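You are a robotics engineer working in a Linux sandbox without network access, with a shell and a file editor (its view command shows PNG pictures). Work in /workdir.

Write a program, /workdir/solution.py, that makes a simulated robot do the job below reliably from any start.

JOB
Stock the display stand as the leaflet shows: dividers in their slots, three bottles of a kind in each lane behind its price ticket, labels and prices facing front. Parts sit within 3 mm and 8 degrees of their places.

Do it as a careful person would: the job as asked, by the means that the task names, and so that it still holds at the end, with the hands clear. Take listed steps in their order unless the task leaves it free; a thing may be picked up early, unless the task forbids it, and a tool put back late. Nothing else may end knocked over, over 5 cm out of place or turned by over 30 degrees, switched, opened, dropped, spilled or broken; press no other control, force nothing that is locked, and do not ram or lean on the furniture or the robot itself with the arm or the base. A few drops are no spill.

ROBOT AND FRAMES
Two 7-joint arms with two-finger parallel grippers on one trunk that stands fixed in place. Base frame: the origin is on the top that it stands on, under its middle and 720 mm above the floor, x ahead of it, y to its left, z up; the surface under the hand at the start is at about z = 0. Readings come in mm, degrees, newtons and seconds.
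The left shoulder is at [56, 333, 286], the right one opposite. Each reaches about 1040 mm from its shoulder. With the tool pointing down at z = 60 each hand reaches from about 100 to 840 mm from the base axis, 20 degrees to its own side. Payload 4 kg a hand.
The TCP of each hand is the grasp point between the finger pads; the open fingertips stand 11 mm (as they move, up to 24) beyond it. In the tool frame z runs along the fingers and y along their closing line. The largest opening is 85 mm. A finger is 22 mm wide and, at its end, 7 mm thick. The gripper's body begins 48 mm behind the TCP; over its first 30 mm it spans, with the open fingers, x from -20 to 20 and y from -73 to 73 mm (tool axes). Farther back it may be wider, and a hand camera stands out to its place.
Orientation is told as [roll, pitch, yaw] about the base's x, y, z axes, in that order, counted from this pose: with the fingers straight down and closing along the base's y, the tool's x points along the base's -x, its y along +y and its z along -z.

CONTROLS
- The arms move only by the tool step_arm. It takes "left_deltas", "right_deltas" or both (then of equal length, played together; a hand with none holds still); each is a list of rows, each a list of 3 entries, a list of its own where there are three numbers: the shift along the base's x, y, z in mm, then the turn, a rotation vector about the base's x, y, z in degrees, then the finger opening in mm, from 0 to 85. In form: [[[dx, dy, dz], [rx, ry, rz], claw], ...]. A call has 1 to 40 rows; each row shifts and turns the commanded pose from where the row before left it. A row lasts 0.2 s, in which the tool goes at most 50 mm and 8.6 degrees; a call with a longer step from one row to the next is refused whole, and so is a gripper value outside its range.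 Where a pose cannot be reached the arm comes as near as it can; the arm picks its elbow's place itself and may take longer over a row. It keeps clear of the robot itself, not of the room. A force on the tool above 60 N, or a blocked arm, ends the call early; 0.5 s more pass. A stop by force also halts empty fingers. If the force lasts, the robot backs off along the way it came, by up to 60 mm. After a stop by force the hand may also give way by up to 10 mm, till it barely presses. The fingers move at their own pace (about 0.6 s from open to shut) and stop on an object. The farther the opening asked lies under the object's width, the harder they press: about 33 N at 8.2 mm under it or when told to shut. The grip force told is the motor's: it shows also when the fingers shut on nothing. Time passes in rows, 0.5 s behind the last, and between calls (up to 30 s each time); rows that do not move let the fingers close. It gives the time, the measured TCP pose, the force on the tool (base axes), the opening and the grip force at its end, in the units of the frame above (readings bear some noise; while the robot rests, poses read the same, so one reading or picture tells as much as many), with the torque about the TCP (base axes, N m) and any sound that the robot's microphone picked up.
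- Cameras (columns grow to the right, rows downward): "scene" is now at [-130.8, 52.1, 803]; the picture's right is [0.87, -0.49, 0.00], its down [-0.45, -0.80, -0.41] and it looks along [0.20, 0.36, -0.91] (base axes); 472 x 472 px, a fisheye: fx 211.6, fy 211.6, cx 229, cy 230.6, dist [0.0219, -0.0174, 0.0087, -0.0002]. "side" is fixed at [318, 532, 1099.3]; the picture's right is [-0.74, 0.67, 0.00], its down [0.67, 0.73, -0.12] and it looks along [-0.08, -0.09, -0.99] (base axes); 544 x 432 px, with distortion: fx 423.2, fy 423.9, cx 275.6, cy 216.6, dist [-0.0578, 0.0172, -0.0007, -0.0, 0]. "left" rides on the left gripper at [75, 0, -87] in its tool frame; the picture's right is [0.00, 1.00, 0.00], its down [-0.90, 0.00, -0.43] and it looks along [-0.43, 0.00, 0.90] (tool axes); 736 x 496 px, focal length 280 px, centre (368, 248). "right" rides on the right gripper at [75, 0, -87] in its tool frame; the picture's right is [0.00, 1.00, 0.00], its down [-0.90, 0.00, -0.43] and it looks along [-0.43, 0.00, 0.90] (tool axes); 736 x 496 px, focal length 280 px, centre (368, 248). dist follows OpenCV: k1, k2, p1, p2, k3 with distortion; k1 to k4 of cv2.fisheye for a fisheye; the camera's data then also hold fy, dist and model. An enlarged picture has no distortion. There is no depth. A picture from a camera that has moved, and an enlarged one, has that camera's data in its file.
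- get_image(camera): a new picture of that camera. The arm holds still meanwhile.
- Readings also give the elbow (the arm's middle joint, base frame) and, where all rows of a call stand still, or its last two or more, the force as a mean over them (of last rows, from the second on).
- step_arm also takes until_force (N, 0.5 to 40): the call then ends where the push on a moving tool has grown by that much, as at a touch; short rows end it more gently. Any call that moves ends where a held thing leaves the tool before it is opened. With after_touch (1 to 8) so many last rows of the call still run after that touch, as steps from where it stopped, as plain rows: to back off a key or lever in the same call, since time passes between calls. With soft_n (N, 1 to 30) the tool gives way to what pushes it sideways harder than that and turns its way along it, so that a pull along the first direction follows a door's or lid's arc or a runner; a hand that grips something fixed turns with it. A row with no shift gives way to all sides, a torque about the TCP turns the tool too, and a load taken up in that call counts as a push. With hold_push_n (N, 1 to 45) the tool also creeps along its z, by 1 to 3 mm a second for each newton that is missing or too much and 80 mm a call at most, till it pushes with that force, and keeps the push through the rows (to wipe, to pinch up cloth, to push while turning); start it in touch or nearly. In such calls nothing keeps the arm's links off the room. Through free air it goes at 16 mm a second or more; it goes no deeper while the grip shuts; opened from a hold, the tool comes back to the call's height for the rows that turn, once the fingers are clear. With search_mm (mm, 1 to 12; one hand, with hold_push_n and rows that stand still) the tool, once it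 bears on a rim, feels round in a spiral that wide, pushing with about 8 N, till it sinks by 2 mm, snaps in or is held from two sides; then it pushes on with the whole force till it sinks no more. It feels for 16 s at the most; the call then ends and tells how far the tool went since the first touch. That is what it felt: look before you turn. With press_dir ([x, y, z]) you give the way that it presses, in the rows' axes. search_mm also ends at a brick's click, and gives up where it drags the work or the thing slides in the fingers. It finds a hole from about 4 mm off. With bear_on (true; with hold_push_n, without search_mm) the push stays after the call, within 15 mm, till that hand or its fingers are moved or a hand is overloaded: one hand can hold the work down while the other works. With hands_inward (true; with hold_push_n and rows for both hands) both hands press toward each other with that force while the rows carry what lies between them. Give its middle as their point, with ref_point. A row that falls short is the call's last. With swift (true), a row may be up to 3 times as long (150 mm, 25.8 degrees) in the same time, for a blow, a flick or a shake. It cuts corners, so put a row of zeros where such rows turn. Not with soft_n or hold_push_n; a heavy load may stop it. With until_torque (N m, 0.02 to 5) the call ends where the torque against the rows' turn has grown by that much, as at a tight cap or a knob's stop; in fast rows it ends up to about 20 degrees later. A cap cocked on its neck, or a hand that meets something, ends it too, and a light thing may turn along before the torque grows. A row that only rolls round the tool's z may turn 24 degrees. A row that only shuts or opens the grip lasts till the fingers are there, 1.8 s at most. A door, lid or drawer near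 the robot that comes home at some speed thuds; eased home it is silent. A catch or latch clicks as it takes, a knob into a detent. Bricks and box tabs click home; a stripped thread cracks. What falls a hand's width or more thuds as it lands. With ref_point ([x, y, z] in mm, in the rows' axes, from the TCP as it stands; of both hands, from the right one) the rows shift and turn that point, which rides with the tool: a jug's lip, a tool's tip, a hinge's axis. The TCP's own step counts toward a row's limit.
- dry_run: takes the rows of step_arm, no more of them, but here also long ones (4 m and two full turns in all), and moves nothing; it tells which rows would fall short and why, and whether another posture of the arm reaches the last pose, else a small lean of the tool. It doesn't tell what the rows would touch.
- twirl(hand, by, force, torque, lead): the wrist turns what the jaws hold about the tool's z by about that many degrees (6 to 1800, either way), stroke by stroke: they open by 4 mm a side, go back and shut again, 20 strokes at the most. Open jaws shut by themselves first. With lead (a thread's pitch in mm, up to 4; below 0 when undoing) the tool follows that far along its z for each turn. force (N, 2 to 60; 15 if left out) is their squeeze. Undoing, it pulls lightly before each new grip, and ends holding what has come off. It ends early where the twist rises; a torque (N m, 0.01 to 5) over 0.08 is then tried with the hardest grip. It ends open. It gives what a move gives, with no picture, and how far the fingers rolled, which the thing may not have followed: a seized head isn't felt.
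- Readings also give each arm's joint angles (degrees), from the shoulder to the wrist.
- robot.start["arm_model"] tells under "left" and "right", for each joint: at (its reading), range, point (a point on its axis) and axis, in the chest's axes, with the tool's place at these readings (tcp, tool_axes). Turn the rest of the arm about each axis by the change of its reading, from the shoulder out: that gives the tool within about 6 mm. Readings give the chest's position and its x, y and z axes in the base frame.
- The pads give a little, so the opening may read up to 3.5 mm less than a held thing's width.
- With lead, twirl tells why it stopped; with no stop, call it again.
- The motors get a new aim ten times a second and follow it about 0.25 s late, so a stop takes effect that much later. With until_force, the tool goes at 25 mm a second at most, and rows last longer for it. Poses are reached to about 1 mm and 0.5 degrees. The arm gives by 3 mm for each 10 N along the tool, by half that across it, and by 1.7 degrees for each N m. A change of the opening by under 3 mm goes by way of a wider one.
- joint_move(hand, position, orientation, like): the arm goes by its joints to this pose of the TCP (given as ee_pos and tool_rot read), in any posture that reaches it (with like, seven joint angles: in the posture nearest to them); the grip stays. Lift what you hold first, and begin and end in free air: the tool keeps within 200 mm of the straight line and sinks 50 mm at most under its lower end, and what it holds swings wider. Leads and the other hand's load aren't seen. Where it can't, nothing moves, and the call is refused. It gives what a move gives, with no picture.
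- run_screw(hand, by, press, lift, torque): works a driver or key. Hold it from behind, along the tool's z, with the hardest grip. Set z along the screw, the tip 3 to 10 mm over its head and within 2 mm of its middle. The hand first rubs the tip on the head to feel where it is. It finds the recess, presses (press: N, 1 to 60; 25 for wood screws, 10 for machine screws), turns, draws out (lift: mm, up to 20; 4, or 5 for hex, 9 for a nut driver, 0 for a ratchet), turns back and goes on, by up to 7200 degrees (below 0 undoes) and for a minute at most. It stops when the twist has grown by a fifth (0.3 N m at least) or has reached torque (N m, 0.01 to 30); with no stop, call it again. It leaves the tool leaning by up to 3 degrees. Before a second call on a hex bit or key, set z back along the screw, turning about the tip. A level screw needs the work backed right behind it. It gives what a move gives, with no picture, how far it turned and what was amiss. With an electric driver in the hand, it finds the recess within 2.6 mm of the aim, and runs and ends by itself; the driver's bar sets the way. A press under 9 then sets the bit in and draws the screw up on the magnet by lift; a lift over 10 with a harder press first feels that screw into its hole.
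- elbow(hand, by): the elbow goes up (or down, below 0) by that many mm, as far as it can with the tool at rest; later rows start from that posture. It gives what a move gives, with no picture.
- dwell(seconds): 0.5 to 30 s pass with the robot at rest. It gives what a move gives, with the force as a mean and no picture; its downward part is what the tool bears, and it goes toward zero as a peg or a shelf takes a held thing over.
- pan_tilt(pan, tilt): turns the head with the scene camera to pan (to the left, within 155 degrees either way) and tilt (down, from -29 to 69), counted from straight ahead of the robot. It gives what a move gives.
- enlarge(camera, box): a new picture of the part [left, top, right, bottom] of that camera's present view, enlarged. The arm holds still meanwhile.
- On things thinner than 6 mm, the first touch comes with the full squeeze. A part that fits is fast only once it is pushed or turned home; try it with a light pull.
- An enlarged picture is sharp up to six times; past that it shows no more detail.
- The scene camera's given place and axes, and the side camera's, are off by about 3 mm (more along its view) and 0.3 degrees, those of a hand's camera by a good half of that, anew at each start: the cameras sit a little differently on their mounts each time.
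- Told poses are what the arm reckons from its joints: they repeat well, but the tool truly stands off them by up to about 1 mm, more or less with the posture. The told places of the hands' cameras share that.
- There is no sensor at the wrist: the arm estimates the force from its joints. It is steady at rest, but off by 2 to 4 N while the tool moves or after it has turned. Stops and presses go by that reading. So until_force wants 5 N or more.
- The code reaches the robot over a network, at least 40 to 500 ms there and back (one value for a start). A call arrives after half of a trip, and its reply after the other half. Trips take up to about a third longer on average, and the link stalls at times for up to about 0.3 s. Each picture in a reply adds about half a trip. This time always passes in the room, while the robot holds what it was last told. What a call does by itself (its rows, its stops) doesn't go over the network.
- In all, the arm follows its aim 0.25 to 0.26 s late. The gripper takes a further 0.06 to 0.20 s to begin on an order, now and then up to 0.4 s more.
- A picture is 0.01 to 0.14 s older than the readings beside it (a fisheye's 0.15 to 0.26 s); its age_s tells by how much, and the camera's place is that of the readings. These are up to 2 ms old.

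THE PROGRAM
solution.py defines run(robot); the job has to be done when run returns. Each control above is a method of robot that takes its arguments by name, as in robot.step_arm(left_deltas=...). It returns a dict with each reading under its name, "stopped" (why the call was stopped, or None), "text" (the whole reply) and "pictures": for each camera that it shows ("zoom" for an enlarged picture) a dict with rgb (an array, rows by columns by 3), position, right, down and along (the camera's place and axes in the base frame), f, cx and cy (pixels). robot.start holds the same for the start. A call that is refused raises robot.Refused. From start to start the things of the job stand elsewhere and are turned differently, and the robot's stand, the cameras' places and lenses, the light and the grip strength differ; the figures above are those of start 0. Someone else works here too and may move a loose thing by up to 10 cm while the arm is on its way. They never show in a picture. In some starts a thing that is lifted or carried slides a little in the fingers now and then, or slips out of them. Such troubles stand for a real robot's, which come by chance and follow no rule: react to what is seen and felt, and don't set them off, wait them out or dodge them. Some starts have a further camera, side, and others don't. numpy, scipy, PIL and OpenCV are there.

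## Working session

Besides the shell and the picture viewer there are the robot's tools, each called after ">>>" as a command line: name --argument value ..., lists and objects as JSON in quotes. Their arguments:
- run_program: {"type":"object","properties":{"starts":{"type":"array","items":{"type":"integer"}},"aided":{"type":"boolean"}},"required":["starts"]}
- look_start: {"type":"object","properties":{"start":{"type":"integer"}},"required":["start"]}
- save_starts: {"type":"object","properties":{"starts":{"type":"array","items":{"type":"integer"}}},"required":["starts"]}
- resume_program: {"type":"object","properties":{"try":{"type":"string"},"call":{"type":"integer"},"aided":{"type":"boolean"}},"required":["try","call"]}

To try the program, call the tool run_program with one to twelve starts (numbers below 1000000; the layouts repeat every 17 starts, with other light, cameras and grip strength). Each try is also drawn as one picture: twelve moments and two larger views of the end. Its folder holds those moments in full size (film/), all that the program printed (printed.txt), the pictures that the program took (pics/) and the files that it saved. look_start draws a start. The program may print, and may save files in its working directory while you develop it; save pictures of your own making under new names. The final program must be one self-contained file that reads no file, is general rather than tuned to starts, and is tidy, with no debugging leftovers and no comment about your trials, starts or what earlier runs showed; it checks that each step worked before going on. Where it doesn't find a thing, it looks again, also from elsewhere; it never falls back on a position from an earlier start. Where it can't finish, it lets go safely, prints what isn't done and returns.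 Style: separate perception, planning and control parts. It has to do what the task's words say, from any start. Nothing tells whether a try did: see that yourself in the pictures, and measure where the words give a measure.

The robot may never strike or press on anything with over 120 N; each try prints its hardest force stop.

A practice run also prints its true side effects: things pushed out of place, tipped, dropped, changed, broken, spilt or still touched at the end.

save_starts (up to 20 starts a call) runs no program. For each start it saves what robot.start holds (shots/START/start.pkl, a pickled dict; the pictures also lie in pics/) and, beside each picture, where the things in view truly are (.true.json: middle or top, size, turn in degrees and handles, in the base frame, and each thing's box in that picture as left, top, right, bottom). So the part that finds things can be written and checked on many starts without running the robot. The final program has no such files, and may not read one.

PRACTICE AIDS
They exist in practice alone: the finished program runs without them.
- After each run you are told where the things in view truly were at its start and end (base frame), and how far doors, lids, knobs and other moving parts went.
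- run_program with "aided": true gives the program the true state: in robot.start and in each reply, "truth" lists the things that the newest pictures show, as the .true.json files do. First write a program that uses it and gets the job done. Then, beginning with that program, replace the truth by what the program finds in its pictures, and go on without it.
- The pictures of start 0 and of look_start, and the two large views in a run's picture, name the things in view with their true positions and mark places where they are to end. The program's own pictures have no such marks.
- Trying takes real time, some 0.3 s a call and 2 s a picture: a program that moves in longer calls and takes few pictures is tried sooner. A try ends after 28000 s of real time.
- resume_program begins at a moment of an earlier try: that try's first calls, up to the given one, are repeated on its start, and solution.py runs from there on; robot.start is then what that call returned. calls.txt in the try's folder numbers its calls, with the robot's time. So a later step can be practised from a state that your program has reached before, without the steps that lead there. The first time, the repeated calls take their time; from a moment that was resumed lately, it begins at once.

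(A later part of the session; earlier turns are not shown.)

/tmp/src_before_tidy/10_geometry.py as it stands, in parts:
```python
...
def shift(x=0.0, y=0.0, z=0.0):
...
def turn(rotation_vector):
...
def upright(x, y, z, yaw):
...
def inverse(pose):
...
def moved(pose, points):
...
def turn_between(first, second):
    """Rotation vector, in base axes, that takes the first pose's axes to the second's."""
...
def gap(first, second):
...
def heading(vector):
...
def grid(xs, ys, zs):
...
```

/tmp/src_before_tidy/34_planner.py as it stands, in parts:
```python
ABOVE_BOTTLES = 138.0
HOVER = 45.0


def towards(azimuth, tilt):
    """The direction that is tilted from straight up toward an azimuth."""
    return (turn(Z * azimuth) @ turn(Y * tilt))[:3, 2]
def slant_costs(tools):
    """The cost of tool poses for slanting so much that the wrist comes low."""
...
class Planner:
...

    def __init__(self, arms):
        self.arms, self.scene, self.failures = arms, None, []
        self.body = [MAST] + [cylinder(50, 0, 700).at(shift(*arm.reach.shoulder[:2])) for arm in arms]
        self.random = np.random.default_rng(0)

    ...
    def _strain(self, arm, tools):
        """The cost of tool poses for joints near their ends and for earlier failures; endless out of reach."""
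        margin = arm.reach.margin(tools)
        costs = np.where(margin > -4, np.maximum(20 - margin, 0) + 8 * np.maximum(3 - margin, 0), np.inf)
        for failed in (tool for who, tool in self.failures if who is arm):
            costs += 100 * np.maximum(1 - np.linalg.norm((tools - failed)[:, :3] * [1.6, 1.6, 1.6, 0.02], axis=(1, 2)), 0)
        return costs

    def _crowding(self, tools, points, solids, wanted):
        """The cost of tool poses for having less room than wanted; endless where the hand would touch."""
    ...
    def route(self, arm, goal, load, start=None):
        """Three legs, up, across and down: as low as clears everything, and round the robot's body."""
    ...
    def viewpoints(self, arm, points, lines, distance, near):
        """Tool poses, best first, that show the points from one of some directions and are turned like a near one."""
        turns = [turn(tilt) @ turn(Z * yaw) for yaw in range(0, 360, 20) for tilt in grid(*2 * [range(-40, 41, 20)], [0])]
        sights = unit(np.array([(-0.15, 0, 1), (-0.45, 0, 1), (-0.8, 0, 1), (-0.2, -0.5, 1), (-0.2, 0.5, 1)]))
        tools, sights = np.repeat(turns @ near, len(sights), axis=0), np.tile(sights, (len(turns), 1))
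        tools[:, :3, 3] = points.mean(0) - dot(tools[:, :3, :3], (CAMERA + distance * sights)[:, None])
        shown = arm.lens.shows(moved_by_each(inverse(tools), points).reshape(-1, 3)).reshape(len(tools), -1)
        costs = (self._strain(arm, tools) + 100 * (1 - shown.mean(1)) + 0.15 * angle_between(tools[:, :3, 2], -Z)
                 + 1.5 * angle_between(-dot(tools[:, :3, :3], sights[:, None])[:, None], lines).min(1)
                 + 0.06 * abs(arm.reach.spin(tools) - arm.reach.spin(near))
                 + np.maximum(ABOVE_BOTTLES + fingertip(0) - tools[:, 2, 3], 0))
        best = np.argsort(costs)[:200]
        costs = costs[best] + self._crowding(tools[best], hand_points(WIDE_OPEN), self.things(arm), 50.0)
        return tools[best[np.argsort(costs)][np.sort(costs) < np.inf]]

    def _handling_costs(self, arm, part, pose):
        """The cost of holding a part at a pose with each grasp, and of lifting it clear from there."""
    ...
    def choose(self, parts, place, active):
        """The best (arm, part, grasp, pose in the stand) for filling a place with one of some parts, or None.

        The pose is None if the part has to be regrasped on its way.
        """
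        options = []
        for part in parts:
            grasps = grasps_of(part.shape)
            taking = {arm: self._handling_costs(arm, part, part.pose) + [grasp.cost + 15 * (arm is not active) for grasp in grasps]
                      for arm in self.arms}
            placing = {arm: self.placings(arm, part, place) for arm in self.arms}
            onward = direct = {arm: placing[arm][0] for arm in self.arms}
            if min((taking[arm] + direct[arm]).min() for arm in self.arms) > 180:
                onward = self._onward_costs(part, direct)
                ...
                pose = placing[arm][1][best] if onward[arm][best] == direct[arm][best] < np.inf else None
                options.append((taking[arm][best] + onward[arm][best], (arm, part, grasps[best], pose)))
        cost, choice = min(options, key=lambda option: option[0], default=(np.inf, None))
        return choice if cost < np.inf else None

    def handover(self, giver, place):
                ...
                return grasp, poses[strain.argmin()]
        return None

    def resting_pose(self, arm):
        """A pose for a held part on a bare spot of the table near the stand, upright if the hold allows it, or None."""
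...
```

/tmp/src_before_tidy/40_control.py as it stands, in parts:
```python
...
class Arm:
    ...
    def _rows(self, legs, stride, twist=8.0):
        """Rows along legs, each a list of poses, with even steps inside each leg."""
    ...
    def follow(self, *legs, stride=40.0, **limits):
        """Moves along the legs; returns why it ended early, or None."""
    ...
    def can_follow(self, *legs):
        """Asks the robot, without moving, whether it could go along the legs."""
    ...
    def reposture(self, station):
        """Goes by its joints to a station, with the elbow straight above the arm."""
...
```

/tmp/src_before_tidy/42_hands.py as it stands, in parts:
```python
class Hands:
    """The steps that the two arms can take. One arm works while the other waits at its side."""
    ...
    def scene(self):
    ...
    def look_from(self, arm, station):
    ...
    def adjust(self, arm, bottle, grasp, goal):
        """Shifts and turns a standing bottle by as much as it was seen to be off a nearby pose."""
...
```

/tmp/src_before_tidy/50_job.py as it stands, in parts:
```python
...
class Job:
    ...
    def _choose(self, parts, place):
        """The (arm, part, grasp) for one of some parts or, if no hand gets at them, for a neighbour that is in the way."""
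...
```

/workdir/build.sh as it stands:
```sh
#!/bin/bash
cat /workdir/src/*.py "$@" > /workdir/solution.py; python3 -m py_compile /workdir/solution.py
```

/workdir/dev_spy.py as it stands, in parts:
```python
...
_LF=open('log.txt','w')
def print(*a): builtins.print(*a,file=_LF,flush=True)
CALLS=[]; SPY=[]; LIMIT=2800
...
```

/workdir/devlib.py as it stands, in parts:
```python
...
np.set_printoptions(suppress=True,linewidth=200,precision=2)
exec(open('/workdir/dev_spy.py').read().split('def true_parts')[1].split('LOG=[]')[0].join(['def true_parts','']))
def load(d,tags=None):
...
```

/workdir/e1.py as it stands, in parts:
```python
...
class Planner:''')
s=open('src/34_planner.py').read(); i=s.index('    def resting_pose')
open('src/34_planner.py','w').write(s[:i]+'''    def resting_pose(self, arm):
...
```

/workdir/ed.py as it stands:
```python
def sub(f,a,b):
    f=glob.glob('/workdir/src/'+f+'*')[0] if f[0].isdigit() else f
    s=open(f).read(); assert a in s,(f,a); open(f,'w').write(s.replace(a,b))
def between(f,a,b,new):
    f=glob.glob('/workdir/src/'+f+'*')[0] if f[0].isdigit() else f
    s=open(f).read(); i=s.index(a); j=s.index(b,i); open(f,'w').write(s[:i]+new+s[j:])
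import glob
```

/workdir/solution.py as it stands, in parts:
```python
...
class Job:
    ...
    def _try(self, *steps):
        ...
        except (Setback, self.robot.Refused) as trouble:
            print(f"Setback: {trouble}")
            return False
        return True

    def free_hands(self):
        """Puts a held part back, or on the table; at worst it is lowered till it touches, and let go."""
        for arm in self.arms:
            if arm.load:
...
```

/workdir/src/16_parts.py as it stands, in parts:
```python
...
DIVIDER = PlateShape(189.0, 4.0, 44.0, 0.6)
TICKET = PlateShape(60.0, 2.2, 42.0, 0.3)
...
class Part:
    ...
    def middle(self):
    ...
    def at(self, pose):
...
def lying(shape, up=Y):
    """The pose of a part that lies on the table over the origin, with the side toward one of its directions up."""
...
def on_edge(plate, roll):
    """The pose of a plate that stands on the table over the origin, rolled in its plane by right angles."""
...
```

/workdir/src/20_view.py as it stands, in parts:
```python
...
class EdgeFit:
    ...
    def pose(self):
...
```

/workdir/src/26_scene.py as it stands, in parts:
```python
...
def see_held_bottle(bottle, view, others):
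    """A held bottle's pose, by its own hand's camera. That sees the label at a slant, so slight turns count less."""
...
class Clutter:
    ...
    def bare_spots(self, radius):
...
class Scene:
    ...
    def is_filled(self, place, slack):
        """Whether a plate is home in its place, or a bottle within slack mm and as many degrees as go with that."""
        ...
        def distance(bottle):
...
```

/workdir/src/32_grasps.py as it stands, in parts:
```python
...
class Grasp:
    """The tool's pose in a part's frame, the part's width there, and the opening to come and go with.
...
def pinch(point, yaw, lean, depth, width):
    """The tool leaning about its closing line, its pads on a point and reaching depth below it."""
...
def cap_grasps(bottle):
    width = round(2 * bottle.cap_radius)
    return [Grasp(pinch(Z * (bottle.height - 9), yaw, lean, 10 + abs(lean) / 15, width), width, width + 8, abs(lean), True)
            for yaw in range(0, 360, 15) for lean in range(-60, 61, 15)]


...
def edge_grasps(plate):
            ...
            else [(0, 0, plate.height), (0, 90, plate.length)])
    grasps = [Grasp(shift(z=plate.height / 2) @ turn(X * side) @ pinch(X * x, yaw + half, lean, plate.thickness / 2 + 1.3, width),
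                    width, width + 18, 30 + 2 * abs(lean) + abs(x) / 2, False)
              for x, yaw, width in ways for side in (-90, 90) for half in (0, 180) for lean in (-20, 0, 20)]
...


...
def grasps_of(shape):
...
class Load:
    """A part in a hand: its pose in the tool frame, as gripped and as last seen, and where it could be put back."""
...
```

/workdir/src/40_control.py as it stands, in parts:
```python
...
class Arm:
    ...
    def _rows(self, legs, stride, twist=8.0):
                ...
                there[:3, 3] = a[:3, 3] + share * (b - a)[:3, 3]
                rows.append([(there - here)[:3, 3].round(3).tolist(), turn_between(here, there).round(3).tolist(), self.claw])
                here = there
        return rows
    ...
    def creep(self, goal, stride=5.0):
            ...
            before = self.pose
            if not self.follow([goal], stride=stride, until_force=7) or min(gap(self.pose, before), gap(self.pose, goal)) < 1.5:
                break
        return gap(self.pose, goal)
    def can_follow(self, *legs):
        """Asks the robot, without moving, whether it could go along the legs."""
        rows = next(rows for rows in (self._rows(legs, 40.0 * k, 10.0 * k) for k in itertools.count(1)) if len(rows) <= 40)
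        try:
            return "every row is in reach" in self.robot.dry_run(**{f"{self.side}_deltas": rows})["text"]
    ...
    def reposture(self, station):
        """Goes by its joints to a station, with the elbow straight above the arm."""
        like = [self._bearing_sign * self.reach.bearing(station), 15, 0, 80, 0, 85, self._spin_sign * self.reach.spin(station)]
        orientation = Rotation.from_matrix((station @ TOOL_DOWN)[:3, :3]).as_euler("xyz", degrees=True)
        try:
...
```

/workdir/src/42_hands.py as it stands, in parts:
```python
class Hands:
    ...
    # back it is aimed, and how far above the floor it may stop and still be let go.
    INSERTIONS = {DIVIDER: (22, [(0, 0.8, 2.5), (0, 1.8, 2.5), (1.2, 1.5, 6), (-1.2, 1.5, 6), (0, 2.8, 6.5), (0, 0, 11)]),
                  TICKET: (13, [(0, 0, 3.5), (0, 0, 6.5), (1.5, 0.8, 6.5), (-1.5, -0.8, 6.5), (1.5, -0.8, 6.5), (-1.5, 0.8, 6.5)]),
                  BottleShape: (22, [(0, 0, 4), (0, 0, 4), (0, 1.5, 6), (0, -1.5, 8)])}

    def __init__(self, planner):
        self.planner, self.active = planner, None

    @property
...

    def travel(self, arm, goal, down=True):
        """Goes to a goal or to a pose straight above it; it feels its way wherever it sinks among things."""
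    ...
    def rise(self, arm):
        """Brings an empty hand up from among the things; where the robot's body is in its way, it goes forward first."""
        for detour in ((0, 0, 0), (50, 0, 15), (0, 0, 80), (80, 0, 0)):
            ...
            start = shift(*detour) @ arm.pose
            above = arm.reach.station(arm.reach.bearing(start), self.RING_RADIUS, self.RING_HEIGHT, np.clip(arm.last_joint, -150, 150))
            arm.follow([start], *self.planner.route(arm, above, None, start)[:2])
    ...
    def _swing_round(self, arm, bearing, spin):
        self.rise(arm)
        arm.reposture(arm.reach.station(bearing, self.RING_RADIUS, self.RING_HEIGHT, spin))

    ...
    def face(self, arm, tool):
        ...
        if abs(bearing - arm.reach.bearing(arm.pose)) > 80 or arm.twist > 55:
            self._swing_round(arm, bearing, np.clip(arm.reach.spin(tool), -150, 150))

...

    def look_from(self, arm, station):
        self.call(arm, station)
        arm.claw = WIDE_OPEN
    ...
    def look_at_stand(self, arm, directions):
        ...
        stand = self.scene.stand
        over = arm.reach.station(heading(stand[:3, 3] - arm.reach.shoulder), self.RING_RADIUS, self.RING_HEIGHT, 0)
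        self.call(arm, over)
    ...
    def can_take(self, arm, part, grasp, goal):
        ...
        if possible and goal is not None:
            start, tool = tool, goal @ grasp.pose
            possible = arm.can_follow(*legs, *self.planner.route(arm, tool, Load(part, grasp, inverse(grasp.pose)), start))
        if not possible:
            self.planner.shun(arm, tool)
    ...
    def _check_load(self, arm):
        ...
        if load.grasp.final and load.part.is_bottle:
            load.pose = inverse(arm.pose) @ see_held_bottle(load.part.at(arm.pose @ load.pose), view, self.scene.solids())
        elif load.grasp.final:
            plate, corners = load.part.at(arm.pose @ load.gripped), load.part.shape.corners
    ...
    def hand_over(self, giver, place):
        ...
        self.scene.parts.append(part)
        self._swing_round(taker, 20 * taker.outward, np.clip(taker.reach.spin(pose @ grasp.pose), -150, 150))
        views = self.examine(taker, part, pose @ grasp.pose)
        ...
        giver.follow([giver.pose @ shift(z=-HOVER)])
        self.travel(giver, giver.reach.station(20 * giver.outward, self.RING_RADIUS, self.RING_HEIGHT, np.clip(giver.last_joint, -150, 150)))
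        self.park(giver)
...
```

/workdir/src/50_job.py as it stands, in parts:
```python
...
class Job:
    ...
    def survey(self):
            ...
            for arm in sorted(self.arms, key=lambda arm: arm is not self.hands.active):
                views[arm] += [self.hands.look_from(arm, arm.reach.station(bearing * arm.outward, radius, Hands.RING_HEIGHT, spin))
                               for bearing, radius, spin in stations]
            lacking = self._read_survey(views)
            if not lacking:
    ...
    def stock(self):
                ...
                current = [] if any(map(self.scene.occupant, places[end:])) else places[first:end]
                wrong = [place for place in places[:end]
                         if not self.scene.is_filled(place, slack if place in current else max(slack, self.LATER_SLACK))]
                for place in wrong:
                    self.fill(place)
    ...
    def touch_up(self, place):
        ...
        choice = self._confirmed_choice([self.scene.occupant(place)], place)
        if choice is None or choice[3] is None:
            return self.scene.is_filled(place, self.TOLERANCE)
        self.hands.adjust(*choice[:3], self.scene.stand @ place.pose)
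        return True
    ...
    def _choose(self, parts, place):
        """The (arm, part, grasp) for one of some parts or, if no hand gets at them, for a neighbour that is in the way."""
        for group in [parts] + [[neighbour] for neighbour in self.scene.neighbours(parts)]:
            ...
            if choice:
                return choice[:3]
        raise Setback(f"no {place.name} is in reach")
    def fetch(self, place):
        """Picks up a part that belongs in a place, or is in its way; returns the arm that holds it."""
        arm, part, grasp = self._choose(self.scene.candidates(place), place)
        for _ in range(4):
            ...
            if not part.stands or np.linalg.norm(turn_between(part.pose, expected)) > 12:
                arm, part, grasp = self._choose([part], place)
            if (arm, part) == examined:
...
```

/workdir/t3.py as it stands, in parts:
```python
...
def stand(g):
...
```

```bash
cd /workdir && python3 - <<'E'
exec(open('ed.py').read())
sub('32','''    width = round(2 * bottle.cap_radius)
    return [Grasp(pinch(Z * (bottle.height - 9), yaw,''','''    width, cap = round(2 * bottle.cap_radius), Z * (bottle.height - 9)
    return [Grasp(pinch(cap, yaw,''')
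sub('32','''    grasps = [Grasp(shift(z=plate.height / 2) @ turn(X * side) @ pinch(X * x, yaw + half, lean, plate.thickness / 2 + 1.3, width),
''','''    middle, depth = shift(z=plate.height / 2), plate.thickness / 2 + 1.3
    grasps = [Grasp(middle @ turn(X * side) @ pinch(X * x, yaw + half, lean, depth, width),
''')
sub('34','''            costs += 100 * np.maximum(1 - np.linalg.norm((tools - failed)[:, :3] * [1.6, 1.6, 1.6, 0.02], axis=(1, 2)), 0)
''','''            unlikeness = np.linalg.norm((tools - failed)[:, :3] * [1.6, 1.6, 1.6, 0.02], axis=(1, 2))
            costs += 100 * np.maximum(1 - unlikeness, 0)
''')
sub('34','''        turns = [turn(tilt) @ turn(Z * yaw) for yaw in range(0, 360, 20) for tilt in grid(*2 * [range(-40, 41, 20)], [0])]
''','''        tilts = grid(range(-40, 41, 20), range(-40, 41, 20), [0])
        turns = [turn(tilt) @ turn(Z * yaw) for yaw in range(0, 360, 20) for tilt in tilts]
''')
sub('34','''            taking = {arm: self._handling_costs(arm, part, part.pose) + [grasp.cost + 15 * (arm is not active) for grasp in grasps]
                      for arm in self.arms}
''','''            taking = {arm: self._handling_costs(arm, part, part.pose) + [grasp.cost for grasp in grasps]
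                      + 15 * (arm is not active) for arm in self.arms}
''')
sub('34','''        """The best (arm, part, grasp, pose in the stand) for filling a place with one of some parts, or None.

        The pose is None if the part has to be regrasped on its way.
        """
''','''        """The best choice for filling a place with one of some parts, or None."""
''')
sub('34','(arm, part, grasps[best], pose)))','Choice(arm, part, grasps[best], pose)))')
sub('34','''HOVER = 45.0
''','''HOVER = 45.0

# How to take a part. The pose is the one it is to have in the stand's frame, or None if it needs regrasping first.
Choice = collections.namedtuple("Choice", "arm part grasp pose")
''')
s=open('src/34_planner.py').read(); i=s.index('    def resting_pose'); j=s.index('        return None\n',i)+len('        return None\n')
s=s[:i]+'''    def _free_spots(self, radius):
        """Spots of the table with nothing within a radius, those near the stand first."""
        spots, solids = self.scene.clutter.bare_spots(50), self.scene.solids() + self.body
        spots = spots[np.min([solid.distance(spots + 10 * Z) for solid in solids], axis=0) > radius]
        return spots[np.argsort(np.linalg.norm(spots - self.scene.stand[:3, 3], axis=1))[:900:3]]

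    def _is_easy_to_take(self, part, pose):
        useful = [grasp.final or not part.is_bottle for grasp in grasps_of(part.shape)]
        return any(self._handling_costs(arm, part, pose)[useful].min() < 18 for arm in self.arms)

    def resting_pose(self, arm):
        """A pose for a held part on a bare spot of the table near the stand, upright if the hold allows it, or None."""
        load, shape = arm.load, arm.load.part.shape
        postures = [np.eye(4), lying(shape, -load.pose[2, :3])]
        postures += [] if load.part.is_bottle else [on_edge(shape, roll) for roll in (180, 90, -90)]
        for posture in postures:
            spots = self._free_spots(np.linalg.norm(moved(posture, shape.corners)[:, :2], axis=1).max() + 35)
            poses = np.reshape([upright(*spot, yaw) for spot in spots for yaw in range(0, 360, 30)], (-1, 4, 4)) @ posture
            tools = poses @ inverse(load.pose)
            costs = (self._strain(arm, tools) + self._strain(arm, shift(z=ABOVE_BOTTLES) @ tools) + slant_costs(tools)
                     + 0.1 * np.linalg.norm((poses - self.scene.stand)[:, :3, 3], axis=1))
            for column in self.body:
                costs += np.maximum(270 - np.linalg.norm(poses[:, :2, 3] - column.middle[:2], axis=1), 0)
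            for index in (index for index in np.argsort(costs)[:400] if costs[index] < np.inf):
                if (self._crowding(tools[[index]], load.grasp.points, self.scene.solids(), 15.0)[0] < 20
                        and self._is_easy_to_take(load.part, poses[index])):
                    return poses[index]
        return None
'''.replace("for yaw in range(0, 360, 30)], (-1, 4, 4)) @ posture","for yaw in yaws], (-1, 4, 4)) @ posture").replace("load, shape = arm.load, arm.load.part.shape","load, shape, yaws = arm.load, arm.load.part.shape, range(0, 360, 30)")+s[j:]
open('src/34_planner.py','w').write(s)
sub('40','''                rows.append([(there - here)[:3, 3].round(3).tolist(), turn_between(here, there).round(3).tolist(), self.claw])
''','''                rows.append(np.round([(there - here)[:3, 3], turn_between(here, there)], 3).tolist() + [self.claw])
''')
sub('40','''            if not self.follow([goal], stride=stride, until_force=7) or min(gap(self.pose, before), gap(self.pose, goal)) < 1.5:
''','''            stopped = self.follow([goal], stride=stride, until_force=7)
            if not stopped or min(gap(self.pose, before), gap(self.pose, goal)) < 1.5:
''')
sub('40','''        rows = next(rows for rows in (self._rows(legs, 40.0 * k, 10.0 * k) for k in itertools.count(1)) if len(rows) <= 40)
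''','''        ever_fewer_rows = (self._rows(legs, 40.0 * k, 10.0 * k) for k in itertools.count(1))
        rows = next(rows for rows in ever_fewer_rows if len(rows) <= 40)
''')
sub('40','''        like = [self._bearing_sign * self.reach.bearing(station), 15, 0, 80, 0, 85, self._spin_sign * self.reach.spin(station)]
''','''        bearing, spin = self.reach.bearing(station), self.reach.spin(station)
        like = [self._bearing_sign * bearing, 15, 0, 80, 0, 85, self._spin_sign * spin]
''')
between('42','    INSERTIONS =','    def __init__','''    INSERTIONS = {
        DIVIDER: (22, [(0, 0.8, 2.5), (0, 1.8, 2.5), (1.2, 1.5, 6), (-1.2, 1.5, 6), (0, 2.8, 6.5), (0, 0, 11)]),
        TICKET: (13, [(0, 0, 3.5), (0, 0, 6.5), (1.5, 0.8, 6.5), (-1.5, -0.8, 6.5),
                      (1.5, -0.8, 6.5), (-1.5, 0.8, 6.5)]),
        BottleShape: (22, [(0, 0, 4), (0, 0, 4), (0, 1.5, 6), (0, -1.5, 8)])}

''')
sub('42','''where the robot's body is in its way, it goes forward first."""''','''where the robot is in its way, it goes forward first."""''')
sub('42','''    def travel(self''','''    def _station(self, arm, bearing, spin):
        """A pose high above everything, on a ring round the arm's base."""
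        return arm.reach.station(bearing, self.RING_RADIUS, self.RING_HEIGHT, np.clip(spin, -150, 150))

    def travel(self''')
sub('42','arm.reach.station(arm.reach.bearing(start), self.RING_RADIUS, self.RING_HEIGHT, np.clip(arm.last_joint, -150, 150))','self._station(arm, arm.reach.bearing(start), arm.last_joint)')
sub('42','arm.reposture(arm.reach.station(bearing, self.RING_RADIUS, self.RING_HEIGHT, spin))','arm.reposture(self._station(arm, bearing, spin))')
sub('42','np.clip(arm.reach.spin(tool), -150, 150)','arm.reach.spin(tool)')
sub('42','arm.reach.station(heading(stand[:3, 3] - arm.reach.shoulder), self.RING_RADIUS, self.RING_HEIGHT, 0)','self._station(arm, heading(stand[:3, 3] - arm.reach.shoulder), 0)')
sub('42','np.clip(taker.reach.spin(pose @ grasp.pose), -150, 150)','taker.reach.spin(pose @ grasp.pose)')
sub('42','giver.reach.station(20 * giver.outward, self.RING_RADIUS, self.RING_HEIGHT, np.clip(giver.last_joint, -150, 150))','self._station(giver, 20 * giver.outward, giver.last_joint)')
sub('42','''            start, tool = tool, goal @ grasp.pose
            possible = arm.can_follow(*legs, *self.planner.route(arm, tool, Load(part, grasp, inverse(grasp.pose)), start))
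''','''            start, tool, load = tool, goal @ grasp.pose, Load(part, grasp, inverse(grasp.pose))
            possible = arm.can_follow(*legs, *self.planner.route(arm, tool, load, start))
''')
sub('42','''            load.pose = inverse(arm.pose) @ see_held_bottle(load.part.at(arm.pose @ load.pose), view, self.scene.solids())
''','''            bottle = load.part.at(arm.pose @ load.pose)
            load.pose = inverse(arm.pose) @ see_held_bottle(bottle, view, self.scene.solids())
''')
sub('42','''    def look_from(self, arm, station):
''','''    def look_from(self, arm, bearing, radius, spin):
        """A whole view from high up; the bearing counts toward the arm's own side."""
        station = arm.reach.station(bearing * arm.outward, radius, self.RING_HEIGHT, spin)
''')
sub('50','''                views[arm] += [self.hands.look_from(arm, arm.reach.station(bearing * arm.outward, radius, Hands.RING_HEIGHT, spin))
                               for bearing, radius, spin in stations]
''','''                views[arm] += [self.hands.look_from(arm, *station) for station in stations]
''')
sub('50','''                wrong = [place for place in places[:end]
                         if not self.scene.is_filled(place, slack if place in current else max(slack, self.LATER_SLACK))]
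''','''                slacks = {place: slack if place in current else max(slack, self.LATER_SLACK) for place in places[:end]}
                wrong = [place for place in slacks if not self.scene.is_filled(place, slacks[place])]
''')
sub('50','''"""The (arm, part, grasp) for one of some parts or, if no hand gets at them, for a neighbour that is in the way."""''','''"""The choice for one of some parts or, if no hand gets at them, for a neighbour that is in the way."""''')
sub('50','''                return choice[:3]''','''                return choice''')
sub('50','''        arm, part, grasp = self._choose(self.scene''','''        arm, part, grasp, _ = self._choose(self.scene''')
sub('50','''arm, part, grasp = self._choose([part]''','''arm, part, grasp, _ = self._choose([part]''')
sub('50','choice[3] is None','choice.pose is None')
sub('50','self.hands.adjust(*choice[:3],','self.hands.adjust(choice.arm, choice.part, choice.grasp,')
E
./build.sh; python3 lint.py; cat t65.py | head -30
```

```text
2559 lines; 0 >120; 0 >130; max 120
# planner regression: all layouts, with handover chains and touch-up grasps in the full stand
import sys; sys.argv[0]='x'; exec(open('t15.py').read())
for i in map(int,sys.argv[1:]):
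    arms,pl,sc=setup(i); act=arms[0]; out=[]; t=time.time()
    for place in sc.places:
        c=pl.choose(sc.candidates(place),place,act)
        if c is None: out.append('NONE' if sc.candidates(place) else '.'); sc.parts.append(sc.on_stand(place)); continue
        act,part,g,pose=c; s='%s%.0f'%(act.side[0],angle_between(g.pose[:3,2],-Z)); sc.parts.remove(part)
        for _ in range(4):
            if pose is not None or part.is_bottle or pl.placings(act,part,place)[0][grasps_of(part.shape).index(g)]<np.inf: break
            act.load=Load(part,g,inverse(g.pose)); h=pl.handover(act,place); act.load=None
            if h is None: s+='>NOHAND'; break
            act,g=pl.other(act),h[0]; s+='>%s%.0f'%(act.side[0],angle_between(g.pose[:3,2],-Z))
        out.append(s+'*'*(pose is None and part.is_bottle)); sc.parts.append(sc.on_stand(place))
    tu=[pl.choose([sc.occupant(p)],p,act) for p in sc.places[7:]]
    print(i,round(time.time()-t),*out,'| touch',*['%.0f'%angle_between(c[2].pose[:3,2],-Z) if c and c[3] is not None else 'X' for c in tu],flush=True)
```

```bash
cd /workdir && python3 - <<'E'
exec(open('ed.py').read())
sub('50','''            print(f"Setback: {trouble}")
            return False
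        return True
''','''            print(f"Setback: {trouble}")
        except (ValueError, IndexError, cv2.error) as error:
            print(f"Setback: what was seen could not be evaluated ({error})")
        else:
            return True
        return False
''')
s=open('dev_spy.py').read()
s=s.replace("def print(*a): builtins.print(*a,file=_LF,flush=True)","def print(*a): builtins.print(*a,*([traceback.format_exc()] if a and 'could not be evaluated' in str(a[0]) else []),file=_LF,flush=True)")
open('dev_spy.py','w').write(s)
E
timeout 500 python3 t65.py 0 4 10 && ./build.sh dev_spy.py && python3 -c "import ast;ast.parse(open('solution.py').read())"
```

```text
0 8 l20 l20 l20 r0 r0>l120>r20 r10 r0 l0 l0 l0 l0 l15 l15 l15 . l15 | touch 0 15 15 15 15 15 30 15 0
4 10 r10 r10 r10 r20 l30>r120>l0 l60>r150>l30 l10 l0 l0 l0 l0 l0 l0 l0 . r15 | touch 0 0 0 0 15 0 0 0 0
10 11 r10 r10 r20 r20 l30>r120>l0 l0 l20 l0 l0 l0 l0 l0 l0 l0 l15 l15 | touch 0 0 0 0 0 0 0 0 0
```

>>> run_program --starts '[300,301,303,306,307,310,311,315]' --aided true

```text
start 300: the program ran to its end; ended at 1212 s after 729 calls; force stops 0; side effects: none; picture: runs/029_start300/film.png
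truly, at the start (base frame, mm): display stand middle [285.0, 363.0, 37.0], turned -91.0 degrees; lane divider middle [393.0, 145.0, 30.0], turned -92.0 degrees; lane divider middle [392.0, 109.0, 30.0], turned -92.0 degrees; lane divider middle [391.0, 73.0, 30.0], turned -92.0 degrees; lane divider middle [390.0, 37.0, 30.0], turned -92.0 degrees; price ticket middle [208.0, 39.0, 29.0], turned -58.0 degrees; price ticket middle [114.0, 187.0, 29.0], turned -58.0 degrees; price ticket middle [161.0, 113.0, 29.0], turned -58.0 degrees; sealed lutein bottle middle [227.0, 557.0, 51.0], turned -29.0 degrees; sealed iron bottle middle [130.0, 608.0, 57.0], turned -18.0 degrees; sealed fish oil bottle middle [222.0, 646.0, 47.0], turned -46.0 degrees; sealed fish oil bottle middle [329.0, 537.0, 47.0], turned -130.0 degrees; sealed lutein bottle middle [369.0, 630.0, 51.0], turned -20.0 degrees; sealed iron bottle middle [326.0, 708.0, 57.0], turned -92.0 degrees; sealed iron bottle middle [438.0, 508.0, 57.0], turned -19.0 degrees; sealed fish oil bottle middle [466.0, 628.0, 47.0], turned 176.0 degrees
truly, at the end (base frame, mm): display stand middle [287.0, 362.0, 37.0], turned -91.0 degrees; lane divider middle [289.0, 260.0, 36.0], turned -91.0 degrees; lane divider middle [293.0, 465.0, 36.0], turned -91.0 degrees; lane divider middle [292.0, 397.0, 36.0], turned -91.0 degrees; lane divider middle [290.0, 329.0, 36.0], turned -91.0 degrees; price ticket middle [192.0, 432.0, 35.0], turned -91.0 degrees; price ticket middle [191.0, 365.0, 35.0], turned -91.0 degrees; price ticket middle [189.0, 297.0, 35.0], turned -91.0 degrees; sealed lutein bottle middle [238.0, 364.0, 65.0], turned -91.0 degrees; sealed iron bottle middle [238.0, 431.0, 71.0], turned -92.0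 degrees; sealed fish oil bottle middle [290.0, 294.0, 61.0], turned -90.0 degrees; sealed fish oil bottle middle [232.0, 296.0, 61.0], turned -91.0 degrees; sealed lutein bottle middle [344.0, 362.0, 65.0], turned -87.0 degrees; sealed iron bottle middle [346.0, 428.0, 71.0], turned -91.0 degrees; sealed iron bottle middle [291.0, 430.0, 71.0], turned -91.0 degrees; sealed fish oil bottle middle [346.0, 294.0, 61.0], turned -92.0 degrees

start 301: the program ran to its end; ended at 915 s after 618 calls; force stops 0; side effects: none; picture: runs/029_start301/film.png
truly, at the start (base frame, mm): display stand middle [289.0, 106.0, 37.0], turned -90.0 degrees; lane divider middle [367.0, -69.0, 30.0], turned -91.0 degrees; lane divider middle [366.0, -105.0, 30.0], turned -91.0 degrees; lane divider middle [366.0, -141.0, 30.0], turned -91.0 degrees; lane divider middle [365.0, -177.0, 30.0], turned -91.0 degrees; price ticket middle [149.0, -251.0, 29.0], turned -106.0 degrees; price ticket middle [197.0, -82.0, 29.0], turned -106.0 degrees; price ticket middle [173.0, -166.0, 29.0], turned -106.0 degrees; sealed lutein bottle middle [210.0, 292.0, 51.0], turned -55.0 degrees; sealed iron bottle middle [185.0, 378.0, 57.0], turned -160.0 degrees; sealed fish oil bottle middle [151.0, 481.0, 47.0], turned -71.0 degrees; sealed fish oil bottle middle [327.0, 289.0, 47.0], turned -131.0 degrees; sealed lutein bottle middle [311.0, 396.0, 51.0], turned 0.0 degrees; sealed iron bottle middle [330.0, 486.0, 57.0], turned -83.0 degrees; sealed iron bottle middle [428.0, 290.0, 57.0], turned -43.0 degrees; sealed fish oil bottle middle [468.0, 379.0, 47.0], turned 179.0 degrees
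truly, at the end (base frame, mm): display stand middle [289.0, 106.0, 37.0], turned -90.0 degrees; lane divider middle [293.0, 4.0, 36.0], turned -90.0 degrees; lane divider middle [294.0, 208.0, 36.0], turned -90.0 degrees; lane divider middle [293.0, 140.0, 36.0], turned 90.0 degrees; lane divider middle [293.0, 71.0, 36.0], turned -90.0 degrees; price ticket middle [193.0, 174.0, 35.0], turned -90.0 degrees; price ticket middle [193.0, 107.0, 35.0], turned -90.0 degrees; price ticket middle [192.0, 38.0, 35.0], turned -90.0 degrees; sealed lutein bottle middle [292.0, 106.0, 65.0], turned -90.0 degrees; sealed iron bottle middle [239.0, 173.0, 71.0], turned -91.0 degrees; sealed fish oil bottle middle [236.0, 38.0, 61.0], turned -89.0 degrees; sealed fish oil bottle middle [293.0, 38.0, 61.0], turned -89.0 degrees; sealed lutein bottle middle [240.0, 106.0, 65.0], turned -90.0 degrees; sealed iron bottle middle [293.0, 174.0, 71.0], turned -90.0 degrees; sealed iron bottle middle [346.0, 173.0, 71.0], turned -89.0 degrees; sealed fish oil bottle middle [349.0, 37.0, 61.0], turned -91.0 degrees

start 303: the program ran to its end; ended at 1178 s after 646 calls; force stops 0; side effects: none; picture: runs/029_start303/film.png
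truly, at the start (base frame, mm): display stand middle [298.0, -44.0, 37.0], turned -84.0 degrees; lane divider middle [375.0, -230.0, 30.0], turned -89.0 degrees; lane divider middle [375.0, -266.0, 30.0], turned -89.0 degrees; lane divider middle [376.0, -302.0, 30.0], turned -89.0 degrees; lane divider middle [376.0, -338.0, 30.0], turned -89.0 degrees; price ticket middle [174.0, -397.0, 29.0], turned -105.0 degrees; price ticket middle [219.0, -227.0, 29.0], turned -105.0 degrees; price ticket middle [196.0, -312.0, 29.0], turned -105.0 degrees; sealed lutein bottle middle [225.0, 149.0, 51.0], turned -47.0 degrees; sealed iron bottle middle [135.0, 188.0, 57.0], turned -134.0 degrees; sealed fish oil bottle middle [205.0, 310.0, 47.0], turned -91.0 degrees; sealed fish oil bottle middle [323.0, 140.0, 47.0], turned -125.0 degrees; sealed lutein bottle middle [322.0, 224.0, 51.0], turned -13.0 degrees; sealed iron bottle middle [319.0, 313.0, 57.0], turned -85.0 degrees; sealed iron bottle middle [431.0, 131.0, 57.0], turned -9.0 degrees; sealed fish oil bottle middle [411.0, 231.0, 47.0], turned -165.0 degrees
truly, at the end (base frame, mm): display stand middle [298.0, -44.0, 37.0], turned -84.0 degrees; lane divider middle [299.0, -10.0, 36.0], turned 96.0 degrees; lane divider middle [292.0, 58.0, 36.0], turned 96.0 degrees; lane divider middle [306.0, -77.0, 36.0], turned 96.0 degrees; lane divider middle [314.0, -145.0, 36.0], turned -84.0 degrees; price ticket middle [195.0, 14.0, 35.0], turned -84.0 degrees; price ticket middle [203.0, -55.0, 35.0], turned -83.0 degrees; price ticket middle [210.0, -123.0, 35.0], turned -84.0 degrees; sealed lutein bottle middle [303.0, -43.0, 65.0], turned -83.0 degrees; sealed iron bottle middle [241.0, 17.0, 71.0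], turned -84.0 degrees; sealed fish oil bottle middle [253.0, -118.0, 61.0], turned -83.0 degrees; sealed fish oil bottle middle [310.0, -111.0, 61.0], turned -85.0 degrees; sealed lutein bottle middle [354.0, -38.0, 65.0], turned -84.0 degrees; sealed iron bottle middle [294.0, 25.0, 71.0], turned -82.0 degrees; sealed iron bottle middle [349.0, 29.0, 71.0], turned -84.0 degrees; sealed fish oil bottle middle [365.0, -106.0, 61.0], turned -84.0 degrees

start 306: the program ran to its end; ended at 1026 s after 643 calls; force stops 0; side effects: none; picture: runs/029_start306/film.png
truly, at the start (base frame, mm): display stand middle [293.0, 356.0, 37.0], turned -91.0 degrees; lane divider middle [367.0, 188.0, 30.0], turned -89.0 degrees; lane divider middle [368.0, 152.0, 30.0], turned -89.0 degrees; lane divider middle [369.0, 116.0, 30.0], turned -89.0 degrees; lane divider middle [370.0, 80.0, 30.0], turned -89.0 degrees; price ticket middle [169.0, 0.0, 29.0], turned -73.0 degrees; price ticket middle [118.0, 169.0, 29.0], turned -73.0 degrees; price ticket middle [143.0, 84.0, 29.0], turned -73.0 degrees; sealed lutein bottle middle [232.0, 544.0, 51.0], turned -58.0 degrees; sealed iron bottle middle [109.0, 597.0, 57.0], turned -163.0 degrees; sealed fish oil bottle middle [213.0, 627.0, 47.0], turned -79.0 degrees; sealed fish oil bottle middle [334.0, 527.0, 47.0], turned -126.0 degrees; sealed lutein bottle middle [331.0, 627.0, 51.0], turned -29.0 degrees; sealed iron bottle middle [320.0, 713.0, 57.0], turned -82.0 degrees; sealed iron bottle middle [442.0, 531.0, 57.0], turned -27.0 degrees; sealed fish oil bottle middle [414.0, 635.0, 47.0], turned -176.0 degrees
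truly, at the end (base frame, mm): display stand middle [293.0, 356.0, 37.0], turned -91.0 degrees; lane divider middle [299.0, 458.0, 36.0], turned -91.0 degrees; lane divider middle [298.0, 390.0, 36.0], turned -91.0 degrees; lane divider middle [297.0, 322.0, 36.0], turned -91.0 degrees; lane divider middle [296.0, 254.0, 36.0], turned -91.0 degrees; price ticket middle [198.0, 425.0, 35.0], turned -91.0 degrees; price ticket middle [197.0, 358.0, 35.0], turned -90.0 degrees; price ticket middle [197.0, 290.0, 35.0], turned -90.0 degrees; sealed lutein bottle middle [245.0, 356.0, 65.0], turned -89.0 degrees; sealed iron bottle middle [244.0, 424.0, 71.0], turned -91.0 degrees; sealed fish oil bottle middle [297.0, 288.0, 61.0], turned -90.0 degrees; sealed fish oil bottle middle [241.0, 289.0, 61.0], turned -91.0 degrees; sealed lutein bottle middle [350.0, 355.0, 65.0], turned -90.0 degrees; sealed iron bottle middle [352.0, 423.0, 71.0], turned -91.0 degrees; sealed iron bottle middle [299.0, 423.0, 71.0], turned -93.0 degrees; sealed fish oil bottle middle [353.0, 287.0, 61.0], turned -92.0 degrees

start 307: the program ran to its end; ended at 1057 s after 694 calls; force stops 0; side effects: none; picture: runs/029_start307/film.png
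truly, at the start (base frame, mm): display stand middle [361.0, 45.0, 37.0], turned -91.0 degrees; lane divider middle [390.0, -130.0, 30.0], turned -71.0 degrees; lane divider middle [402.0, -164.0, 30.0], turned -71.0 degrees; lane divider middle [414.0, -198.0, 30.0], turned -71.0 degrees; lane divider middle [426.0, -232.0, 30.0], turned -71.0 degrees; price ticket middle [190.0, -219.0, 29.0], turned -63.0 degrees; price ticket middle [111.0, -62.0, 29.0], turned -63.0 degrees; price ticket middle [151.0, -140.0, 29.0], turned -63.0 degrees; sealed lutein bottle middle [221.0, 279.0, 51.0], turned -33.0 degrees; sealed iron bottle middle [125.0, 204.0, 57.0], turned -162.0 degrees; sealed fish oil bottle middle [200.0, 442.0, 47.0], turned -102.0 degrees; sealed fish oil bottle middle [323.0, 234.0, 47.0], turned -120.0 degrees; sealed lutein bottle middle [317.0, 347.0, 51.0], turned -24.0 degrees; sealed iron bottle middle [326.0, 460.0, 57.0], turned -101.0 degrees; sealed iron bottle middle [422.0, 234.0, 57.0], turned -45.0 degrees; sealed fish oil bottle middle [402.0, 322.0, 47.0], turned -170.0 degrees
truly, at the end (base frame, mm): display stand middle [361.0, 45.0, 37.0], turned -91.0 degrees; lane divider middle [364.0, -57.0, 36.0], turned 89.0 degrees; lane divider middle [365.0, 11.0, 36.0], turned 89.0 degrees; lane divider middle [367.0, 147.0, 36.0], turned -91.0 degrees; lane divider middle [366.0, 79.0, 36.0], turned 89.0 degrees; price ticket middle [266.0, 114.0, 35.0], turned -91.0 degrees; price ticket middle [265.0, 47.0, 35.0], turned -90.0 degrees; price ticket middle [264.0, -21.0, 35.0], turned -90.0 degrees; sealed lutein bottle middle [418.0, 43.0, 65.0], turned -90.0 degrees; sealed iron bottle middle [366.0, 112.0, 71.0], turned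 -91.0 degrees; sealed fish oil bottle middle [308.0, -22.0, 61.0], turned -91.0 degrees; sealed fish oil bottle middle [421.0, -23.0, 61.0], turned -90.0 degrees; sealed lutein bottle middle [364.0, 45.0, 65.0], turned -90.0 degrees; sealed iron bottle middle [314.0, 114.0, 71.0], turned -91.0 degrees; sealed iron bottle middle [421.0, 112.0, 71.0], turned -89.0 degrees; sealed fish oil bottle middle [365.0, -23.0, 61.0], turned -89.0 degrees

start 310: the program ran to its end; ended at 1421 s after 694 calls; force stops 0; side effects: none; picture: runs/029_start310/film.png
truly, at the start (base frame, mm): display stand middle [304.0, -137.0, 37.0], turned -87.0 degrees; lane divider middle [419.0, -351.0, 30.0], turned -93.0 degrees; lane divider middle [417.0, -387.0, 30.0], turned -93.0 degrees; lane divider middle [415.0, -423.0, 30.0], turned -93.0 degrees; lane divider middle [413.0, -459.0, 30.0], turned -93.0 degrees; price ticket middle [207.0, -485.0, 29.0], turned -76.0 degrees; price ticket middle [165.0, -314.0, 29.0], turned -76.0 degrees; price ticket middle [186.0, -399.0, 29.0], turned -76.0 degrees; sealed lutein bottle middle [237.0, 40.0, 51.0], turned -50.0 degrees; sealed iron bottle middle [237.0, 127.0, 57.0], turned -155.0 degrees; sealed fish oil bottle middle [145.0, 182.0, 47.0], turned -104.0 degrees; sealed fish oil bottle middle [323.0, 40.0, 47.0], turned -125.0 degrees; sealed lutein bottle middle [317.0, 146.0, 51.0], turned -6.0 degrees; sealed iron bottle middle [323.0, 242.0, 57.0], turned -94.0 degrees; sealed iron bottle middle [410.0, 39.0, 57.0], turned -38.0 degrees; sealed fish oil bottle middle [409.0, 127.0, 47.0], turned -170.0 degrees
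truly, at the end (base frame, mm): display stand middle [304.0, -137.0, 37.0], turned -87.0 degrees; lane divider middle [311.0, -170.0, 36.0], turned -87.0 degrees; lane divider middle [307.0, -103.0, 36.0], turned -87.0 degrees; lane divider middle [314.0, -238.0, 36.0], turned -87.0 degrees; lane divider middle [304.0, -35.0, 36.0], turned 93.0 degrees; price ticket middle [205.0, -73.0, 35.0], turned -87.0 degrees; price ticket middle [208.0, -142.0, 35.0], turned -87.0 degrees; price ticket middle [213.0, -209.0, 35.0], turned -87.0 degrees; sealed lutein bottle middle [309.0, -136.0, 65.0], turned -86.0 degrees; sealed iron bottle middle [252.0, -71.0, 71.0], turned -88.0 degrees; sealed fish oil bottle middle [256.0, -206.0, 61.0], turned -86.0 degrees; sealed fish oil bottle middle [311.0, -204.0, 61.0], turned -87.0 degrees; sealed lutein bottle middle [256.0, -140.0, 65.0], turned -86.0 degrees; sealed iron bottle middle [358.0, -65.0, 71.0], turned -87.0 degrees; sealed iron bottle middle [306.0, -68.0, 71.0], turned -87.0 degrees; sealed fish oil bottle middle [369.0, -202.0, 61.0], turned -86.0 degrees

start 311: the program ran to its end; ended at 1076 s after 660 calls; force stops 0; side effects: none; picture: runs/029_start311/film.png
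truly, at the start (base frame, mm): display stand middle [291.0, 168.0, 37.0], turned -89.0 degrees; lane divider middle [432.0, -38.0, 30.0], turned -111.0 degrees; lane divider middle [420.0, -72.0, 30.0], turned -111.0 degrees; lane divider middle [407.0, -105.0, 30.0], turned -111.0 degrees; lane divider middle [394.0, -139.0, 30.0], turned -111.0 degrees; price ticket middle [146.0, -200.0, 29.0], turned -115.0 degrees; price ticket middle [222.0, -41.0, 29.0], turned -115.0 degrees; price ticket middle [184.0, -121.0, 29.0], turned -115.0 degrees; sealed lutein bottle middle [237.0, 340.0, 51.0], turned -50.0 degrees; sealed iron bottle middle [237.0, 427.0, 57.0], turned -155.0 degrees; sealed fish oil bottle middle [143.0, 442.0, 47.0], turned -61.0 degrees; sealed fish oil bottle middle [323.0, 340.0, 47.0], turned -125.0 degrees; sealed lutein bottle middle [320.0, 445.0, 51.0], turned -8.0 degrees; sealed iron bottle middle [325.0, 549.0, 57.0], turned -83.0 degrees; sealed iron bottle middle [409.0, 340.0, 57.0], turned -35.0 degrees; sealed fish oil bottle middle [409.0, 427.0, 47.0], turned -170.0 degrees
truly, at the end (base frame, mm): display stand middle [291.0, 168.0, 37.0], turned -89.0 degrees; lane divider middle [294.0, 270.0, 36.0], turned -89.0 degrees; lane divider middle [295.0, 202.0, 36.0], turned 91.0 degrees; lane divider middle [296.0, 134.0, 36.0], turned -89.0 degrees; lane divider middle [298.0, 66.0, 36.0], turned 91.0 degrees; price ticket middle [194.0, 235.0, 35.0], turned -89.0 degrees; price ticket middle [195.0, 167.0, 35.0], turned -90.0 degrees; price ticket middle [197.0, 99.0, 35.0], turned -89.0 degrees; sealed lutein bottle middle [242.0, 167.0, 65.0], turned -87.0 degrees; sealed iron bottle middle [241.0, 236.0, 71.0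], turned -89.0 degrees; sealed fish oil bottle middle [241.0, 100.0, 61.0], turned -89.0 degrees; sealed fish oil bottle middle [297.0, 101.0, 61.0], turned -90.0 degrees; sealed lutein bottle middle [295.0, 169.0, 65.0], turned -89.0 degrees; sealed iron bottle middle [294.0, 237.0, 71.0], turned -89.0 degrees; sealed iron bottle middle [348.0, 237.0, 71.0], turned -88.0 degrees; sealed fish oil bottle middle [354.0, 102.0, 61.0], turned -88.0 degrees

start 315: the program ran to its end; ended at 1447 s after 775 calls; force stops 0; side effects: none; picture: runs/029_start315/film.png
truly, at the start (base frame, mm): display stand middle [306.0, 13.0, 37.0], turned -90.0 degrees; lane divider middle [399.0, -209.0, 30.0], turned -118.0 degrees; lane divider middle [382.0, -241.0, 30.0], turned -118.0 degrees; lane divider middle [365.0, -273.0, 30.0], turned -118.0 degrees; lane divider middle [349.0, -305.0, 30.0], turned -118.0 degrees; price ticket middle [205.0, -345.0, 29.0], turned -85.0 degrees; price ticket middle [190.0, -170.0, 29.0], turned -85.0 degrees; price ticket middle [197.0, -258.0, 29.0], turned -85.0 degrees; sealed lutein bottle middle [109.0, 145.0, 51.0], turned -77.0 degrees; sealed iron bottle middle [174.0, 277.0, 57.0], turned -157.0 degrees; sealed fish oil bottle middle [172.0, 392.0, 47.0], turned -76.0 degrees; sealed fish oil bottle middle [273.0, 190.0, 47.0], turned -125.0 degrees; sealed lutein bottle middle [271.0, 285.0, 51.0], turned -8.0 degrees; sealed iron bottle middle [271.0, 362.0, 57.0], turned 93.0 degrees; sealed iron bottle middle [359.0, 190.0, 57.0], turned -35.0 degrees; sealed fish oil bottle middle [359.0, 277.0, 47.0], turned -170.0 degrees
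truly, at the end (base frame, mm): display stand middle [306.0, 13.0, 37.0], turned -90.0 degrees; lane divider middle [311.0, 47.0, 36.0], turned -90.0 degrees; lane divider middle [310.0, 115.0, 36.0], turned 90.0 degrees; lane divider middle [310.0, -21.0, 36.0], turned 90.0 degrees; lane divider middle [311.0, -89.0, 36.0], turned 90.0 degrees; price ticket middle [210.0, 80.0, 35.0], turned -90.0 degrees; price ticket middle [211.0, 13.0, 35.0], turned -89.0 degrees; price ticket middle [211.0, -56.0, 35.0], turned -89.0 degrees; sealed lutein bottle middle [310.0, 14.0, 65.0], turned -89.0 degrees; sealed iron bottle middle [257.0, 81.0, 71.0], turned -90.0 degrees; sealed fish oil bottle middle [253.0, -56.0, 61.0], turned -89.0 degrees; sealed fish oil bottle middle [311.0, -55.0, 61.0], turned -90.0 degrees; sealed lutein bottle middle [258.0, 12.0, 65.0], turned -89.0 degrees; sealed iron bottle middle [310.0, 82.0, 71.0], turned -90.0 degrees; sealed iron bottle middle [363.0, 81.0, 71.0], turned -89.0 degrees; sealed fish oil bottle middle [367.0, -55.0, 61.0], turned -90.0 degrees
```

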